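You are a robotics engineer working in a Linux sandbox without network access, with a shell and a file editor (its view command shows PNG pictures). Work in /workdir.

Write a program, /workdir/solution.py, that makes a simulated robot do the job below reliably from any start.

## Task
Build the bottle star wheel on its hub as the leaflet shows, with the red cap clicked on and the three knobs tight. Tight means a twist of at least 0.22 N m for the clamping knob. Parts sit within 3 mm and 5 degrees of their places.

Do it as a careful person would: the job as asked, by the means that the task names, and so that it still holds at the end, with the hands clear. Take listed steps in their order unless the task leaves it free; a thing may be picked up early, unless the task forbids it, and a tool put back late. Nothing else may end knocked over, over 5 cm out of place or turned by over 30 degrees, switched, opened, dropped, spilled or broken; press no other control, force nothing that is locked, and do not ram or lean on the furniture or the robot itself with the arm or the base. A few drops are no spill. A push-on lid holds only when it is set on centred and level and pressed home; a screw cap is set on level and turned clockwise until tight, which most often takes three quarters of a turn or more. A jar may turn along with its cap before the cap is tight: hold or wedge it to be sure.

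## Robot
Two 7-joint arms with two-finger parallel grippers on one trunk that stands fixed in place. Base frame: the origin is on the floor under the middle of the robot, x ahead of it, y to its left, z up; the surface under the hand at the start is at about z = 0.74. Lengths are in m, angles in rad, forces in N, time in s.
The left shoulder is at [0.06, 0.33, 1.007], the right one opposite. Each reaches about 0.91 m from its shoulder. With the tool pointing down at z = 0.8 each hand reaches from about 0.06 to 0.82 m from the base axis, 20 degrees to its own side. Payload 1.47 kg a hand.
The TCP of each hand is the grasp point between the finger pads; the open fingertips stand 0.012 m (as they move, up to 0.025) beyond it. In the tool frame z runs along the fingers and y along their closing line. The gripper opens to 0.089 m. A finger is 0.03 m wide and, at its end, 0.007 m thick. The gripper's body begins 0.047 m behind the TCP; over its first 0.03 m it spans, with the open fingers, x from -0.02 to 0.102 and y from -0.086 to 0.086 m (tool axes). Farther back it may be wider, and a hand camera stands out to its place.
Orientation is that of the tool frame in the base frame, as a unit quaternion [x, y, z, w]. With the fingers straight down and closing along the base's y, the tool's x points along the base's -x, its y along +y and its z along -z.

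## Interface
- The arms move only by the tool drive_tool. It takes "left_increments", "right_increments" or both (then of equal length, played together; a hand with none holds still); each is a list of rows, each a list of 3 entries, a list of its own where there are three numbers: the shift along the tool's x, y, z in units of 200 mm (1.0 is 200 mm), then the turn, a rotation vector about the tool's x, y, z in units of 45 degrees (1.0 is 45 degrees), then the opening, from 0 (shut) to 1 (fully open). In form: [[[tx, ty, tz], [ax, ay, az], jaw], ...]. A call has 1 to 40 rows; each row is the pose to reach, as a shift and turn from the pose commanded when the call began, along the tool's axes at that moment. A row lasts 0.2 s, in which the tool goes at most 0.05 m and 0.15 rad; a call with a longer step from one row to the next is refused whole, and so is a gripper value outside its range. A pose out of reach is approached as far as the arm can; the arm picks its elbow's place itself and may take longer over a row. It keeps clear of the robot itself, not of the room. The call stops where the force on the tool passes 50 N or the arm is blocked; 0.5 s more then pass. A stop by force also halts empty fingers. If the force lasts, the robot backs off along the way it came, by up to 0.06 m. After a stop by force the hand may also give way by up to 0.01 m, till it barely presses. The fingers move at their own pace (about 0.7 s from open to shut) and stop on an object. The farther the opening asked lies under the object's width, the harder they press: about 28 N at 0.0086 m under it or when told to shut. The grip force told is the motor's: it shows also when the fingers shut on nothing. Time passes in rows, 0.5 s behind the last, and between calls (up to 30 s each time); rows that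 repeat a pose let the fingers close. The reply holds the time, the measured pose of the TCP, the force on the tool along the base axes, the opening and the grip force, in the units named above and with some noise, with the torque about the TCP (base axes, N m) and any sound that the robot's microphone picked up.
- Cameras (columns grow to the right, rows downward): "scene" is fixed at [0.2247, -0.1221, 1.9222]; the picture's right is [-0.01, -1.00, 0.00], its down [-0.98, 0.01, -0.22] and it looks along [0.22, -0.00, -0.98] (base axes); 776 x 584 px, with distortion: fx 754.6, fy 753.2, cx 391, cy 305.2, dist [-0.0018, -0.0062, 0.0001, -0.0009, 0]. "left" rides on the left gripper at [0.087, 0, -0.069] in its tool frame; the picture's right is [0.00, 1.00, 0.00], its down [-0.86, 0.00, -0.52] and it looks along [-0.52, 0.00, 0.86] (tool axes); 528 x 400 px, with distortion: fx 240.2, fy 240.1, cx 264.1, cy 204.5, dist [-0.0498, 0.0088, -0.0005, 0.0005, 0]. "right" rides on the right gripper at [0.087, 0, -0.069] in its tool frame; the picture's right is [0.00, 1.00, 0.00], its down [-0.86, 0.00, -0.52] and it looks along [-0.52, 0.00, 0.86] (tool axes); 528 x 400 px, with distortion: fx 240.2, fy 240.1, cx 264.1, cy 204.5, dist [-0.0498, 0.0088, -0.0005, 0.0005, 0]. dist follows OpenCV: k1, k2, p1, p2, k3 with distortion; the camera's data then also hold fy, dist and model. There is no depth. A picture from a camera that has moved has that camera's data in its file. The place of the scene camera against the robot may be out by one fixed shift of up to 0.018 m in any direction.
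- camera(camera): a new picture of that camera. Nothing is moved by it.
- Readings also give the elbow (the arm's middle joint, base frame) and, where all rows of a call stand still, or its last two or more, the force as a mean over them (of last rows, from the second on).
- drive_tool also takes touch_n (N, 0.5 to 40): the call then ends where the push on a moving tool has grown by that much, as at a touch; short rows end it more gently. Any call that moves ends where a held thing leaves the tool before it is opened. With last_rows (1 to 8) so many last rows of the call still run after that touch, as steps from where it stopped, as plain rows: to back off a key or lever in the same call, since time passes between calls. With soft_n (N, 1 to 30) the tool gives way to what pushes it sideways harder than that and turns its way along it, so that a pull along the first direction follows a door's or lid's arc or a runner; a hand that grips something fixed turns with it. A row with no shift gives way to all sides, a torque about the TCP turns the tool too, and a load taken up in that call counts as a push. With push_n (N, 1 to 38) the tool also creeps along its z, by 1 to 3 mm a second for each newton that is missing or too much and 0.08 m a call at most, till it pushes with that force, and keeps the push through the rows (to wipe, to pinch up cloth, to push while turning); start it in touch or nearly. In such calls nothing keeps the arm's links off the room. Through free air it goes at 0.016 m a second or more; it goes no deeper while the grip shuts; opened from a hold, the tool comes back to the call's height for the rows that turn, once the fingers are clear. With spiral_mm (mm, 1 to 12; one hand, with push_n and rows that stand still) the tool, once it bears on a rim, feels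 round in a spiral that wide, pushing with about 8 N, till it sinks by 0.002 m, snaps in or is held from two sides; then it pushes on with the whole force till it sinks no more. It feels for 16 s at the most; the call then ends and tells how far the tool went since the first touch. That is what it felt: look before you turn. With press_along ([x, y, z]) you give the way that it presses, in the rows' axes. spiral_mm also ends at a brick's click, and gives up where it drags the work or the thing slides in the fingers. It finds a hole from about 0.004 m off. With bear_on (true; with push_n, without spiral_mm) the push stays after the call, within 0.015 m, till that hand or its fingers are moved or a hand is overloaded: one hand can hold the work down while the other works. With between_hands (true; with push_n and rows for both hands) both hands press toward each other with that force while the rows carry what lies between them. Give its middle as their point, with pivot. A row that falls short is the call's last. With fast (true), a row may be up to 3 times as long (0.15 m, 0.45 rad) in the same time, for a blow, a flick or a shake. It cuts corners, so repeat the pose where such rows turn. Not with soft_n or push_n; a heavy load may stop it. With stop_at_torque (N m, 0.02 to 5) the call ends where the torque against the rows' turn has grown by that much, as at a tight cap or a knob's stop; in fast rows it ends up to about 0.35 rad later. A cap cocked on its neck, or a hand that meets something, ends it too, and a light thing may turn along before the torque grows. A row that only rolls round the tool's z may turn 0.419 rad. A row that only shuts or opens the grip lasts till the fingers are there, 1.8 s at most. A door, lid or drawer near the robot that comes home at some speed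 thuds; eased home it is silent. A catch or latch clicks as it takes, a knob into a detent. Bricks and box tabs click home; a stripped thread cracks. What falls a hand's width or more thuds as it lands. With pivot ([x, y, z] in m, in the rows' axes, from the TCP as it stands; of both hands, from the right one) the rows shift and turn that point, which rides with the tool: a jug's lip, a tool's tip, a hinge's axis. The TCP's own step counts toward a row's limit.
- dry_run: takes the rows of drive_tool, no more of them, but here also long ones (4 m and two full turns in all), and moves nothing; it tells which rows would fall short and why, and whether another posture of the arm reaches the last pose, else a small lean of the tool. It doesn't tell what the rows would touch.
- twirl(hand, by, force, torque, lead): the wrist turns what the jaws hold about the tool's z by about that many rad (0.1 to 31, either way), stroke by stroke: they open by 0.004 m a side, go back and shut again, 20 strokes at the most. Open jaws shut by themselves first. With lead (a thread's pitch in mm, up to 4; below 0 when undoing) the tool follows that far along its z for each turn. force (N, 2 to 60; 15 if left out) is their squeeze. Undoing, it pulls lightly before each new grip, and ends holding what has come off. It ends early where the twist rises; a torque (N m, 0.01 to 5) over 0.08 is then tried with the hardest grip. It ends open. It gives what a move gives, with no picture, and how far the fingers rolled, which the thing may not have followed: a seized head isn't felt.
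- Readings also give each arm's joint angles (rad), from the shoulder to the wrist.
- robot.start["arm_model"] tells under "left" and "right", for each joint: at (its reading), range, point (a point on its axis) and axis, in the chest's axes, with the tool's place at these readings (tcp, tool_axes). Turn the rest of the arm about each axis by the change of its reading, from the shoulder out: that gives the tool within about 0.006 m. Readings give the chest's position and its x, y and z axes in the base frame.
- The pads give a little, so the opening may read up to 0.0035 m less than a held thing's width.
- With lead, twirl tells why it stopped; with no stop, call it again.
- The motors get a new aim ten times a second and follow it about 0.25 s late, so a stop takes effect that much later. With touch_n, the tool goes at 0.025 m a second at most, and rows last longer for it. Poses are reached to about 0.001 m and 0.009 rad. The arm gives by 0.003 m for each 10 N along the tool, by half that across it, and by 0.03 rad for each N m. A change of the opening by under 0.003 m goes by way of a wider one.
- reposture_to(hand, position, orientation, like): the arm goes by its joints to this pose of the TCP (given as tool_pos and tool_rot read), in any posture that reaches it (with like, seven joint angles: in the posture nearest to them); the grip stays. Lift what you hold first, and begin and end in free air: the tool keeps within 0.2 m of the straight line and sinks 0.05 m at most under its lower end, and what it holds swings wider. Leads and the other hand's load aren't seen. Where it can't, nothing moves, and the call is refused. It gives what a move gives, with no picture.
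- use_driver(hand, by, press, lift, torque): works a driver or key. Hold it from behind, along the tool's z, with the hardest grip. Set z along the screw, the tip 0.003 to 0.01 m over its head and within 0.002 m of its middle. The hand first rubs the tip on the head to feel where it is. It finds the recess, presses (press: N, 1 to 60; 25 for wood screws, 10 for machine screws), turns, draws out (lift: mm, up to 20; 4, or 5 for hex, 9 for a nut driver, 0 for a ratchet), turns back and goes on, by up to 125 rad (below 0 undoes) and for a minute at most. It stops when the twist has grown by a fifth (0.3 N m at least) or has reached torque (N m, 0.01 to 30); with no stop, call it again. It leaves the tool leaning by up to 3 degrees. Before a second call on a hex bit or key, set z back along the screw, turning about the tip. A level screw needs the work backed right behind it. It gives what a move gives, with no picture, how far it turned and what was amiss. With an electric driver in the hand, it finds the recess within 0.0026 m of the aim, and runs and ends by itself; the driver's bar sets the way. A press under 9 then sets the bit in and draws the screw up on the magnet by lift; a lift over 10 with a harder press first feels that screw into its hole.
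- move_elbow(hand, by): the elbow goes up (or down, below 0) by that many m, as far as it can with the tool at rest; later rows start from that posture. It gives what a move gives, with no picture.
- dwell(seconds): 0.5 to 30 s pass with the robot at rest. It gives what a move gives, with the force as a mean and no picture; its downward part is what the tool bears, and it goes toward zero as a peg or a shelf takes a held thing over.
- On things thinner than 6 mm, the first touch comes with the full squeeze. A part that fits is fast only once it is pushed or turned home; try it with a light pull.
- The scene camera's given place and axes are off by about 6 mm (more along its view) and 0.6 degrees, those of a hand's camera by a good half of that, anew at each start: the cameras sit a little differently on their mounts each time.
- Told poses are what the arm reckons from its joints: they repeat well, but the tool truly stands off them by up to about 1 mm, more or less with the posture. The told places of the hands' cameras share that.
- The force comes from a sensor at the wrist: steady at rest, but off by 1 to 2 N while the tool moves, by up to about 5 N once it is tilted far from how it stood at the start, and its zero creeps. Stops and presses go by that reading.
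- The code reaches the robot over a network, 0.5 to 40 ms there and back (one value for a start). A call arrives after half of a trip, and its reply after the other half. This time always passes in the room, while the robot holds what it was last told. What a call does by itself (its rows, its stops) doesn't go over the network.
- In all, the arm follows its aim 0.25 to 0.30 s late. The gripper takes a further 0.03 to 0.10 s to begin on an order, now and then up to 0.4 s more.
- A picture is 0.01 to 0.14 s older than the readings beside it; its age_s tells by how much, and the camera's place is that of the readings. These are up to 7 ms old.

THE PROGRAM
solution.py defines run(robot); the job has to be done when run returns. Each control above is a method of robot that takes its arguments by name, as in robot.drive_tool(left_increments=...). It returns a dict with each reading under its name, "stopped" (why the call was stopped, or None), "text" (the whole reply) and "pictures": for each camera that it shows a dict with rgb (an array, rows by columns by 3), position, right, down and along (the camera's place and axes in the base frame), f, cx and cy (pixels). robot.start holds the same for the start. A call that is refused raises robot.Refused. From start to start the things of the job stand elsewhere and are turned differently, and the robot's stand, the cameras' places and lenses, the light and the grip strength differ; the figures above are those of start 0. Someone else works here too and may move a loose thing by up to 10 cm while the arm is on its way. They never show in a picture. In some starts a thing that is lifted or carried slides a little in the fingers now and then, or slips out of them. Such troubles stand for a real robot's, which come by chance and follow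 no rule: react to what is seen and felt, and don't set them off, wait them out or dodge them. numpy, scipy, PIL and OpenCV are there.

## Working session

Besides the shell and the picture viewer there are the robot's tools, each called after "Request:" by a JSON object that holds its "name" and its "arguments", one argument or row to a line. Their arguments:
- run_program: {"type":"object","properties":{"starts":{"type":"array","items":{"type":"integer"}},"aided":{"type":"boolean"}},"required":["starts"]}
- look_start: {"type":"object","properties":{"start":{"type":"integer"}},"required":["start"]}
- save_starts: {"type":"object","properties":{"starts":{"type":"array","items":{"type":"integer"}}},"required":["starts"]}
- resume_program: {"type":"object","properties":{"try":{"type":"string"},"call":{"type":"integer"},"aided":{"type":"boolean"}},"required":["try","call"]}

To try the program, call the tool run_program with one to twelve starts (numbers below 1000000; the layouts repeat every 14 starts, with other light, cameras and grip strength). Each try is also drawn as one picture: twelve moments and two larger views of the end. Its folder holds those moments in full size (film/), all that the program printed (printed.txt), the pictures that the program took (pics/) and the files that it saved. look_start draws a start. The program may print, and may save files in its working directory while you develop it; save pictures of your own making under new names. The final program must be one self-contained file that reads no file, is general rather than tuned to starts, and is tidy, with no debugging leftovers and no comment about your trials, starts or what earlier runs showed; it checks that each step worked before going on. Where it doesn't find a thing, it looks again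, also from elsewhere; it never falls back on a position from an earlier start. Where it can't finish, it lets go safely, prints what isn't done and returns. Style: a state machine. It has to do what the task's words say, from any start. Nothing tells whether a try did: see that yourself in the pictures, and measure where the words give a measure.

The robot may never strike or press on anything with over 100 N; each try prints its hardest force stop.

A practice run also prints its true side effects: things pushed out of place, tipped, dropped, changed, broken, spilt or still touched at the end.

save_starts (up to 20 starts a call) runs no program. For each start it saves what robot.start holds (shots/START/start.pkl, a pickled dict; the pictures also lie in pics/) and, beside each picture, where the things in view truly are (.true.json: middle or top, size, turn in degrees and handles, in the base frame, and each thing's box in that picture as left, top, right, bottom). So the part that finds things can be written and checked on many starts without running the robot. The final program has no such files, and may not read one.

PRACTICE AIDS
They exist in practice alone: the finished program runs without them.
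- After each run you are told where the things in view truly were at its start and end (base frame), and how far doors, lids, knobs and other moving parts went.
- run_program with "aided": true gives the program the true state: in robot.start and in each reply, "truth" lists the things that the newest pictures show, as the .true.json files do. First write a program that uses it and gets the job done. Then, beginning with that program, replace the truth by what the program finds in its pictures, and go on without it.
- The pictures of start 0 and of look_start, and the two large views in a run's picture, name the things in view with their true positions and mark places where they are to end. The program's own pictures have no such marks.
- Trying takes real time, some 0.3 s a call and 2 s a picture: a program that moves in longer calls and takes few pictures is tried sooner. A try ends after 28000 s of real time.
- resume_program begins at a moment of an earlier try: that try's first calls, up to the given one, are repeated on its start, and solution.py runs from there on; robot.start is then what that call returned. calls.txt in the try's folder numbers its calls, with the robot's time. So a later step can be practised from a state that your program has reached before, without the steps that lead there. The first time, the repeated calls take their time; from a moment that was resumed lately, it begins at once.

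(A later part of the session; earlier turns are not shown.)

Request:
{"name": "run_program", "arguments": {
  "starts": [14,15,16,18,19,22,23],
  "aided": true
}}

```text
start 14: the program ran to its end; ended at 1801 s after 1088 calls; force stops 0; side effects: none; picture: runs/047_start14/film.png
truly, at the start (base frame, m): star plate middle [0.575, 0.12, 0.764], turned -82.0 degrees; star plate middle [0.563, -0.515, 0.759], turned 3.0 degrees; pocket pad middle [0.294, 0.261, 0.775], turned 25.0 degrees; pocket pad middle [0.412, 0.122, 0.775], turned 61.0 degrees; pocket pad middle [0.662, -0.117, 0.775], turned -179.0 degrees; pocket pad middle [0.379, 0.335, 0.775], turned -129.0 degrees; pocket pad middle [0.534, 0.349, 0.775], turned 40.0 degrees; pocket pad middle [0.338, 0.136, 0.764], turned -10.0 degrees; spacer middle [0.412, -0.121, 0.755], turned 177.0 degrees; brass washer middle [0.33, -0.067, 0.759], turned -90.0 degrees; spacer middle [0.433, -0.279, 0.755], turned 146.0 degrees; brass washer middle [0.33, -0.12, 0.759], turned -90.0 degrees; spacer middle [0.42, -0.042, 0.755], turned -51.0 degrees; brass washer middle [0.33, -0.173, 0.759], turned -90.0 degrees; clamp disc middle [0.408, -0.548, 0.75], turned -76.0 degrees; clamping knob middle [0.638, -0.048, 0.76], turned -178.0 degrees
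truly, at the end (base frame, m): star plate middle [0.53, -0.149, 0.781], turned -90.0 degrees; star plate middle [0.53, -0.149, 0.823], turned -90.0 degrees; pocket pad middle [0.53, -0.079, 0.81], turned 90.0 degrees; pocket pad middle [0.591, -0.114, 0.81], turned 30.0 degrees; pocket pad middle [0.591, -0.184, 0.81], turned -30.0 degrees; pocket pad middle [0.469, -0.184, 0.81], turned -150.0 degrees; pocket pad middle [0.469, -0.115, 0.81], turned 150.0 degrees; pocket pad middle [0.53, -0.219, 0.81], turned -90.0 degrees; brass washer middle [0.509, -0.186, 0.836], turned -100.0 degrees; brass washer middle [0.509, -0.113, 0.836], turned -69.0 degrees; brass washer middle [0.559, -0.141, 0.836], turned -108.0 degrees; clamp disc middle [0.53, -0.149, 0.839], turned -90.0 degrees; clamping knob middle [0.638, -0.048, 0.76], turned -178.0 degrees; clamping knob middle [0.505, -0.316, 0.753], turned -86.0 degrees; clamping knob middle [0.527, -0.364, 0.766], turned -156.0 degrees; shaft cap middle [0.53, -0.15, 0.858], turned -77.0 degrees
DROP spacer
Setback: the spacer slipped out of the fingers.
DROP spacer
Setback: the spacer slipped out of the fingers.
DROP pad
DROP red cap
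Setback: the red cap slipped out of the fingers.
DROP washer
Setback: the washer slipped out of the fingers.
DROP washer
Setback: the washer slipped out of the fingers.
TIGHT washer
Setback: there is no way to fit a washer.
Setback: there is no way to fit a washer.
Setback: there is no way to fit a washer.
Setback: there is no way to fit a washer.
Setback: there is no way to fit a washer.
Not fitted: 1 x washer, 3 x knob

start 15: the program ran to its end; ended at 1496 s after 888 calls; force stops 0; side effects: none; picture: runs/047_start15/film.png
truly, at the start (base frame, m): star plate middle [0.575, 0.02, 0.764], turned -82.0 degrees; star plate middle [0.542, -0.529, 0.764], turned -46.0 degrees; pocket pad middle [0.498, 0.167, 0.775], turned -73.0 degrees; pocket pad middle [0.289, 0.141, 0.775], turned -51.0 degrees; pocket pad middle [0.506, 0.237, 0.775], turned 55.0 degrees; pocket pad middle [0.427, 0.241, 0.775], turned 1.0 degrees; pocket pad middle [0.382, 0.011, 0.75], turned 3.0 degrees; pocket pad middle [0.372, 0.329, 0.775], turned -5.0 degrees; spacer middle [0.419, -0.097, 0.755], turned 15.0 degrees; brass washer middle [0.33, -0.167, 0.759], turned -90.0 degrees; spacer middle [0.383, 0.091, 0.759], turned -2.0 degrees; brass washer middle [0.33, -0.22, 0.759], turned -90.0 degrees; spacer middle [0.544, -0.141, 0.755], turned 161.0 degrees; brass washer middle [0.33, -0.273, 0.759], turned -90.0 degrees; clamp disc middle [0.474, -0.637, 0.75], turned -120.0 degrees; clamping knob middle [0.408, -0.182, 0.76], turned -34.0 degrees
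truly, at the end (base frame, m): star plate middle [0.53, -0.25, 0.781], turned -90.0 degrees; star plate middle [0.53, -0.25, 0.823], turned -30.0 degrees; pocket pad middle [0.59, -0.215, 0.81], turned 30.0 degrees; pocket pad middle [0.53, -0.18, 0.81], turned 90.0 degrees; pocket pad middle [0.53, -0.32, 0.81], turned -90.0 degrees; pocket pad middle [0.469, -0.215, 0.81], turned 150.0 degrees; pocket pad middle [0.469, -0.284, 0.81], turned -150.0 degrees; pocket pad middle [0.59, -0.286, 0.81], turned -30.0 degrees; brass washer middle [0.509, -0.214, 0.836], turned -89.0 degrees; brass washer middle [0.526, -0.201, 0.836], turned -81.0 degrees; brass washer middle [0.564, -0.217, 0.836], turned -89.0 degrees; clamp disc middle [0.53, -0.25, 0.839], turned -90.0 degrees; clamping knob middle [0.408, -0.182, 0.76], turned -34.0 degrees; clamping knob middle [0.643, -0.394, 0.76], turned -110.0 degrees; clamping knob middle [0.287, -0.429, 0.76], turned -170.0 degrees; shaft cap middle [0.53, -0.25, 0.858], turned 164.0 degrees
DROP spacer
Setback: the spacer slipped out of the fingers.
DROP spacer
Setback: the spacer slipped out of the fingers.
DROP pad
DROP red cap
Setback: the red cap slipped out of the fingers.
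Setback: the red cap is not where it was.
DROP washer
Setback: the washer slipped out of the fingers.
Setback: the fingers did not close on the washer as they should.
DROP washer
Setback: the washer slipped out of the fingers.
TIGHT washer
Setback: the fingers did not close on the washer as they should.
Setback: the fingers did not close on the washer as they should.
Setback: the fingers did not close on the washer as they should.
Setback: the fingers did not close on the washer as they should.
Setback: the fingers did not close on the washer as they should.
Not fitted: 2 x washer, 3 x knob

start 16: the program ran to its end; ended at 1856 s after 1118 calls; force stops 0; side effects: none; picture: runs/047_start16/film.png
truly, at the start (base frame, m): star plate middle [0.575, 0.22, 0.764], turned -82.0 degrees; star plate middle [0.577, -0.253, 0.762], turned 175.0 degrees; pocket pad middle [0.519, 0.428, 0.775], turned -29.0 degrees; pocket pad middle [0.394, 0.126, 0.775], turned -5.0 degrees; pocket pad middle [0.521, 0.042, 0.775], turned 18.0 degrees; pocket pad middle [0.465, 0.286, 0.751], turned 52.0 degrees; pocket pad middle [0.421, 0.457, 0.775], turned 107.0 degrees; pocket pad middle [0.415, 0.082, 0.775], turned -113.0 degrees; spacer middle [0.385, 0.203, 0.755], turned 87.0 degrees; brass washer middle [0.33, 0.033, 0.759], turned -90.0 degrees; spacer middle [0.295, 0.156, 0.755], turned -125.0 degrees; brass washer middle [0.33, -0.02, 0.759], turned -90.0 degrees; spacer middle [0.415, -0.265, 0.755], turned 146.0 degrees; brass washer middle [0.33, -0.073, 0.759], turned -90.0 degrees; clamp disc middle [0.517, -0.57, 0.75], turned -28.0 degrees; clamping knob middle [0.406, -0.05, 0.76], turned -68.0 degrees
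truly, at the end (base frame, m): star plate middle [0.53, -0.049, 0.823], turned -90.0 degrees; star plate middle [0.53, -0.05, 0.781], turned -150.0 degrees; pocket pad middle [0.47, -0.085, 0.81], turned -149.0 degrees; pocket pad middle [0.469, -0.015, 0.81], turned 150.0 degrees; pocket pad middle [0.53, 0.02, 0.81], turned 91.0 degrees; pocket pad middle [0.591, -0.084, 0.81], turned -30.0 degrees; pocket pad middle [0.53, -0.119, 0.81], turned -91.0 degrees; pocket pad middle [0.59, -0.014, 0.81], turned 30.0 degrees; brass washer middle [0.504, -0.031, 0.836], turned 97.0 degrees; brass washer middle [0.572, -0.05, 0.836], turned -108.0 degrees; brass washer middle [0.509, -0.013, 0.838], turned -82.0 degrees; clamp disc middle [0.53, -0.05, 0.839], turned -30.0 degrees; clamping knob middle [0.426, -0.213, 0.76], turned -69.0 degrees; clamping knob middle [0.41, -0.142, 0.76], turned 88.0 degrees; clamping knob middle [0.303, -0.424, 0.76], turned -104.0 degrees; shaft cap middle [0.53, -0.05, 0.858], turned 123.0 degrees
DROP spacer
Setback: the spacer slipped out of the fingers.
DROP spacer
Setback: the spacer slipped out of the fingers.
Setback: there is no way to fit a spacer.
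DROP pad
Setback: the pad slipped out of the fingers.
DROP red cap
Setback: the red cap slipped out of the fingers.
DROP washer
Setback: the washer slipped out of the fingers.
Setback: the fingers did not close on the washer as they should.
DROP washer
Setback: the washer slipped out of the fingers.
Setback: there is no way to fit a washer.
Setback: there is no way to fit a washer.
Setback: there is no way to fit a washer.
Setback: there is no way to fit a washer.
Setback: there is no way to fit a washer.
Not fitted: 1 x washer, 3 x knob

start 18: the program ran to its end; ended at 740 s after 383 calls; force stops 0; side effects: none; picture: runs/047_start18/film.png
truly, at the start (base frame, m): star plate middle [0.575, 0.12, 0.764], turned -82.0 degrees; star plate middle [0.554, -0.357, 0.762], turned 156.0 degrees; pocket pad middle [0.539, 0.294, 0.775], turned -9.0 degrees; pocket pad middle [0.276, 0.056, 0.775], turned -72.0 degrees; pocket pad middle [0.295, 0.195, 0.775], turned -23.0 degrees; pocket pad middle [0.473, 0.351, 0.775], turned 63.0 degrees; pocket pad middle [0.443, -0.033, 0.775], turned -78.0 degrees; pocket pad middle [0.391, -0.154, 0.775], turned -161.0 degrees; spacer middle [0.545, -0.034, 0.755], turned -157.0 degrees; brass washer middle [0.33, -0.067, 0.759], turned -90.0 degrees; spacer middle [0.351, 0.083, 0.763], turned -115.0 degrees; brass washer middle [0.33, -0.12, 0.759], turned -90.0 degrees; spacer middle [0.402, 0.073, 0.755], turned -63.0 degrees; brass washer middle [0.33, -0.173, 0.759], turned -90.0 degrees; clamp disc middle [0.378, -0.633, 0.75], turned -176.0 degrees; clamping knob middle [0.433, -0.09, 0.76], turned 153.0 degrees
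truly, at the end (base frame, m): star plate middle [0.575, 0.12, 0.764], turned -82.0 degrees; star plate middle [0.53, -0.15, 0.781], turned 150.0 degrees; pocket pad middle [0.539, 0.294, 0.775], turned -9.0 degrees; pocket pad middle [0.276, 0.056, 0.775], turned -72.0 degrees; pocket pad middle [0.295, 0.195, 0.775], turned -23.0 degrees; pocket pad middle [0.443, -0.033, 0.775], turned -78.0 degrees; pocket pad middle [0.391, -0.154, 0.775], turned -161.0 degrees; spacer middle [0.678, -0.231, 0.749], turned -13.0 degrees; brass washer middle [0.33, -0.067, 0.759], turned -90.0 degrees; spacer middle [0.509, -0.186, 0.802], turned -121.0 degrees; brass washer middle [0.33, -0.12, 0.759], turned -90.0 degrees; spacer middle [0.508, -0.113, 0.802], turned -105.0 degrees; brass washer middle [0.33, -0.173, 0.759], turned -90.0 degrees; clamp disc middle [0.378, -0.633, 0.75], turned -176.0 degrees; clamping knob middle [0.464, 0.04, 0.76], turned 152.0 degrees; clamping knob middle [0.375, -0.075, 0.76], turned -2.0 degrees
DROP spacer
Setback: the spacer slipped out of the fingers.
DROP spacer
Setback: the spacer slipped out of the fingers.
Setback: the spacer is not where it was.
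Setback: the spacer is not where it was.
Setback: the spacer is not where it was.
Setback: the spacer is not where it was.
Setback: there is no way to fit a spacer.
Not fitted: 1 x star plate, 1 x clamp disc, 1 x red cap, 6 x pad, 1 x spacer, 3 x washer, 3 x knob

start 19: the program ran to its end; ended at 1984 s after 987 calls; force stops 0; side effects: none; picture: runs/047_start19/film.png
truly, at the start (base frame, m): star plate middle [0.625, 0.27, 0.764], turned -82.0 degrees; star plate middle [0.659, -0.353, 0.759], turned -92.0 degrees; pocket pad middle [0.438, 0.549, 0.775], turned -11.0 degrees; pocket pad middle [0.43, 0.245, 0.775], turned 135.0 degrees; pocket pad middle [0.447, -0.016, 0.775], turned -165.0 degrees; pocket pad middle [0.435, 0.192, 0.775], turned 8.0 degrees; pocket pad middle [0.576, 0.47, 0.775], turned -144.0 degrees; pocket pad middle [0.579, 0.417, 0.775], turned 58.0 degrees; spacer middle [0.437, 0.095, 0.755], turned -74.0 degrees; brass washer middle [0.38, 0.083, 0.759], turned -90.0 degrees; spacer middle [0.501, 0.431, 0.755], turned 166.0 degrees; brass washer middle [0.38, 0.03, 0.759], turned -90.0 degrees; spacer middle [0.483, 0.098, 0.755], turned 118.0 degrees; brass washer middle [0.38, -0.023, 0.759], turned -90.0 degrees; clamp disc middle [0.417, -0.393, 0.75], turned -18.0 degrees; clamping knob middle [0.335, -0.061, 0.76], turned -13.0 degrees
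truly, at the end (base frame, m): star plate middle [0.58, 0.0, 0.781], turned -90.0 degrees; star plate middle [0.58, 0.0, 0.823], turned -30.0 degrees; pocket pad middle [0.641, -0.035, 0.81], turned -30.0 degrees; pocket pad middle [0.519, -0.035, 0.81], turned -150.0 degrees; pocket pad middle [0.58, 0.07, 0.81], turned 90.0 degrees; pocket pad middle [0.519, 0.035, 0.81], turned 150.0 degrees; pocket pad middle [0.58, -0.07, 0.81], turned -90.0 degrees; pocket pad middle [0.641, 0.035, 0.81], turned 30.0 degrees; brass washer middle [0.559, 0.037, 0.836], turned -72.0 degrees; brass washer middle [0.559, -0.036, 0.836], turned -102.0 degrees; brass washer middle [0.622, 0.0, 0.836], turned -38.0 degrees; clamp disc middle [0.58, 0.0, 0.839], turned -30.0 degrees; clamping knob middle [0.622, 0.0, 0.858], turned -30.0 degrees; clamping knob middle [0.617, 0.175, 0.753], turned -51.0 degrees; shaft cap middle [0.58, 0.0, 0.858], turned -165.0 degrees; screw cap box middle [0.405, -0.995, 0.758], turned -3.0 degrees
DROP spacer
Setback: the spacer slipped out of the fingers.
DROP spacer
Setback: the spacer slipped out of the fingers.
DROP pad
Setback: the fingers did not close on the red cap as they should.
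DROP red cap
Setback: the red cap slipped out of the fingers.
DROP washer
Setback: the washer slipped out of the fingers.
DROP washer
Setback: the washer slipped out of the fingers.
Setback: the washer is not where it was.
DROP knob
Setback: the knob slipped out of the fingers.
Not fitted: 1 x knob

start 22: the program ran to its end; ended at 1958 s after 1184 calls; force stops 0; side effects: none; picture: runs/047_start22/film.png
truly, at the start (base frame, m): star plate middle [0.625, 0.22, 0.764], turned -82.0 degrees; star plate middle [0.518, -0.33, 0.759], turned 3.0 degrees; pocket pad middle [0.454, 0.038, 0.775], turned 32.0 degrees; pocket pad middle [0.456, 0.482, 0.775], turned -112.0 degrees; pocket pad middle [0.512, 0.466, 0.775], turned -147.0 degrees; pocket pad middle [0.673, 0.42, 0.775], turned 118.0 degrees; pocket pad middle [0.344, 0.231, 0.775], turned -113.0 degrees; pocket pad middle [0.355, 0.497, 0.775], turned -173.0 degrees; spacer middle [0.444, -0.029, 0.755], turned 88.0 degrees; brass washer middle [0.38, 0.033, 0.759], turned -90.0 degrees; spacer middle [0.33, 0.311, 0.755], turned 9.0 degrees; brass washer middle [0.38, -0.02, 0.759], turned -90.0 degrees; spacer middle [0.558, 0.062, 0.755], turned 154.0 degrees; brass washer middle [0.38, -0.073, 0.759], turned -90.0 degrees; clamp disc middle [0.535, -0.451, 0.75], turned -73.0 degrees; clamping knob middle [0.619, 0.04, 0.76], turned -140.0 degrees
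truly, at the end (base frame, m): star plate middle [0.58, -0.05, 0.823], turned -90.0 degrees; star plate middle [0.58, -0.05, 0.781], turned -31.0 degrees; pocket pad middle [0.641, -0.015, 0.81], turned 30.0 degrees; pocket pad middle [0.58, -0.12, 0.81], turned -90.0 degrees; pocket pad middle [0.52, -0.084, 0.81], turned -151.0 degrees; pocket pad middle [0.52, -0.014, 0.81], turned 150.0 degrees; pocket pad middle [0.58, 0.02, 0.81], turned 90.0 degrees; pocket pad middle [0.64, -0.085, 0.81], turned -30.0 degrees; brass washer middle [0.559, -0.086, 0.836], turned -18.0 degrees; brass washer middle [0.622, -0.05, 0.836], turned -58.0 degrees; brass washer middle [0.627, -0.071, 0.836], turned -49.0 degrees; clamp disc middle [0.58, -0.05, 0.839], turned -90.0 degrees; clamping knob middle [0.498, 0.112, 0.76], turned -145.0 degrees; clamping knob middle [0.333, -0.178, 0.76], turned -54.0 degrees; clamping knob middle [0.47, -0.128, 0.76], turned -122.0 degrees; shaft cap middle [0.58, -0.05, 0.858], turned -89.0 degrees
Setback: the left arm did not arrive: stopped in row 8 (left hand): the held thing left the tool; the commanded pose is now the measured one.
Setback: the star plate was held up or lost on its way.
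DROP spacer
Setback: the spacer slipped out of the fingers.
DROP spacer
Setback: the spacer slipped out of the fingers.
Setback: there is no way to fit a spacer.
TIGHT spacer
DROP pad
DROP red cap
Setback: the red cap slipped out of the fingers.
DROP washer
Setback: the washer slipped out of the fingers.
DROP washer
Setback: the washer slipped out of the fingers.
TIGHT washer
Setback: the fingers did not close on the washer as they should.
Setback: there is no way to fit a washer.
Setback: there is no way to fit a washer.
Setback: there is no way to fit a washer.
Setback: there is no way to fit a washer.
Not fitted: 1 x washer, 3 x knob

start 23: the program ran to its end; ended at 1814 s after 1099 calls; force stops 0; side effects: none; picture: runs/047_start23/film.png
truly, at the start (base frame, m): star plate middle [0.552, 0.387, 0.757], turned -178.0 degrees; star plate middle [0.531, -0.268, 0.764], turned -176.0 degrees; pocket pad middle [0.396, 0.558, 0.775], turned -145.0 degrees; pocket pad middle [0.417, 0.049, 0.775], turned 45.0 degrees; pocket pad middle [0.293, 0.296, 0.775], turned -46.0 degrees; pocket pad middle [0.408, 0.172, 0.775], turned 43.0 degrees; pocket pad middle [0.288, 0.367, 0.775], turned 55.0 degrees; pocket pad middle [0.492, 0.207, 0.775], turned -120.0 degrees; spacer middle [0.574, 0.153, 0.755], turned 147.0 degrees; brass washer middle [0.33, 0.083, 0.759], turned -90.0 degrees; spacer middle [0.341, 0.479, 0.755], turned 139.0 degrees; brass washer middle [0.33, 0.03, 0.759], turned -90.0 degrees; spacer middle [0.281, 0.176, 0.755], turned 135.0 degrees; brass washer middle [0.33, -0.023, 0.759], turned -90.0 degrees; clamp disc middle [0.334, -0.397, 0.75], turned -177.0 degrees; clamping knob middle [0.424, -0.057,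 0.76], turned 115.0 degrees
truly, at the end (base frame, m): star plate middle [0.53, 0.0, 0.823], turned 90.0 degrees; star plate middle [0.53, 0.0, 0.781], turned -150.0 degrees; clamping knob middle [0.39, -0.213, 0.76], turned 115.0 degrees; clamping knob middle [0.354, -0.124, 0.768], turned -73.0 degrees; clamping knob middle [0.444, -0.159, 0.76], turned 31.0 degrees; screw cap box middle [0.355, -0.995, 0.758], turned -3.0 degrees; capsule box middle [0.48, -0.99, 0.76], turned 4.0 degrees; cork box middle [0.335, -1.11, 0.759], turned -86.0 degrees
DROP spacer
Setback: the spacer slipped out of the fingers.
DROP spacer
Setback: the spacer slipped out of the fingers.
DROP pad
Setback: the pad slipped out of the fingers.
DROP red cap
Setback: the red cap slipped out of the fingers.
DROP washer
Setback: the washer slipped out of the fingers.
DROP washer
Setback: the washer slipped out of the fingers.
Setback: there is no way to fit a washer.
Setback: there is no way to fit a washer.
Setback: there is no way to fit a washer.
Setback: there is no way to fit a washer.
Setback: there is no way to fit a washer.
Not fitted: 1 x washer, 3 x knob
```

```bash
cd /workdir && ls dev dev/src && wc -l dev/src/* && cat dev/mk.sh && ls runs | tail -12
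```

```text
dev:
base0.py
base1.py
basefuzz.py
cache
cand.py
cand2.py
casts.py
colours.py
crop.py
det.py
devhooks.py
dry1.py
dry2.py
dry3.py
dry4.py
dry5.py
e1.py
e2.py
e3.py
e4.py
ed.py
ends.py
final_033.py
final_036.py
final_043.py
fuzz.py
kin0.py
kinfuzz.py
ld.py
lg.sh
lint.py
m1.py
measure_models.py
mk.sh
mont.py
mosaic.py
mounts0.pkl
par.sh
prep.sh
rect.py
replay.py
rv.py
sh.sh
shapefit.py
showtop.py
simplan.py
sol_017.py
src
src_025
src_032
src_033
src_036
src_043
src_c3
src_c4
src_c5
src_c7
src_c8
src_old
sv.py
t1.py
t109.py
t168.py
t2.py
t3.py
t4.py
t53.py
t56.py
t_all.py
t_ev.py
t_first.py
t_k.py
t_k2.py
t_pl.py
t_round.py
t_tell.py
tb.py
wheelfuzz.py
x_cap.py
x_drop.py
x_drop2.py
x_dry.py
x_elb.py
x_lib.py
x_tight.py

dev/src:
00_head.py
10_shapes.py
20_vision.py
25_finder.py
30_arm.py
40_plan.py
45_bench.py
50_build.py
    93 dev/src/00_head.py
   210 dev/src/10_shapes.py
   284 dev/src/20_vision.py
   391 dev/src/25_finder.py
   199 dev/src/30_arm.py
   459 dev/src/40_plan.py
   259 dev/src/45_bench.py
   445 dev/src/50_build.py
  2340 total
#!/bin/bash
# mk.sh [STOP_AFTER] [state.pkl] : dev build.  mk.sh final : build without dev lines
cd /workdir
if [ "$1" = final ]; then cat dev/src/*.py | grep -v '#dev$' | sed 's/ or len(bench.fitted) >= STOP_AFTER//' > solution.py
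else
cat dev/src/*.py dev/devhooks.py > solution.py
echo "STOP_AFTER = ${1:-99}; MOST_SETBACKS = ${TROUBLES:-4}; MOST_SURVEYS = ${SURVEYS:-3}; MOST_MOVES = ${MOVES:-30}" >> solution.py
python3 - "$2" "$3" >> solution.py <<'PY'
import sys,zlib,base64
blob=base64.b64encode(zlib.compress(open(sys.argv[1],'rb').read())).decode() if sys.argv[1] else None
print(f'BLOB = {blob!r}')
if sys.argv[2]: print(open(sys.argv[2]).read())
else: print('''
def run(robot):
    b = DEV.restore(robot, BLOB) if BLOB else Builder(robot)
    try: b.run(b.choose if BLOB else b.survey)
    except Exception:
        DEV.note("CRASH", _tb.format_exc()); print("CRASH", _tb.format_exc()[-600:])
    print("fitted", len(b.bench.fitted), "real %.0f cpu %.0f" % (_time.time() - DEV.t0, _time.process_time()))
''')
PY
fi
python3 -m py_compile solution.py && echo built $(wc -l < solution.py)
046_start168
046_start169
046_start170
046_start171
046_start172
047_start14
047_start15
047_start16
047_start18
047_start19
047_start22
047_start23
```

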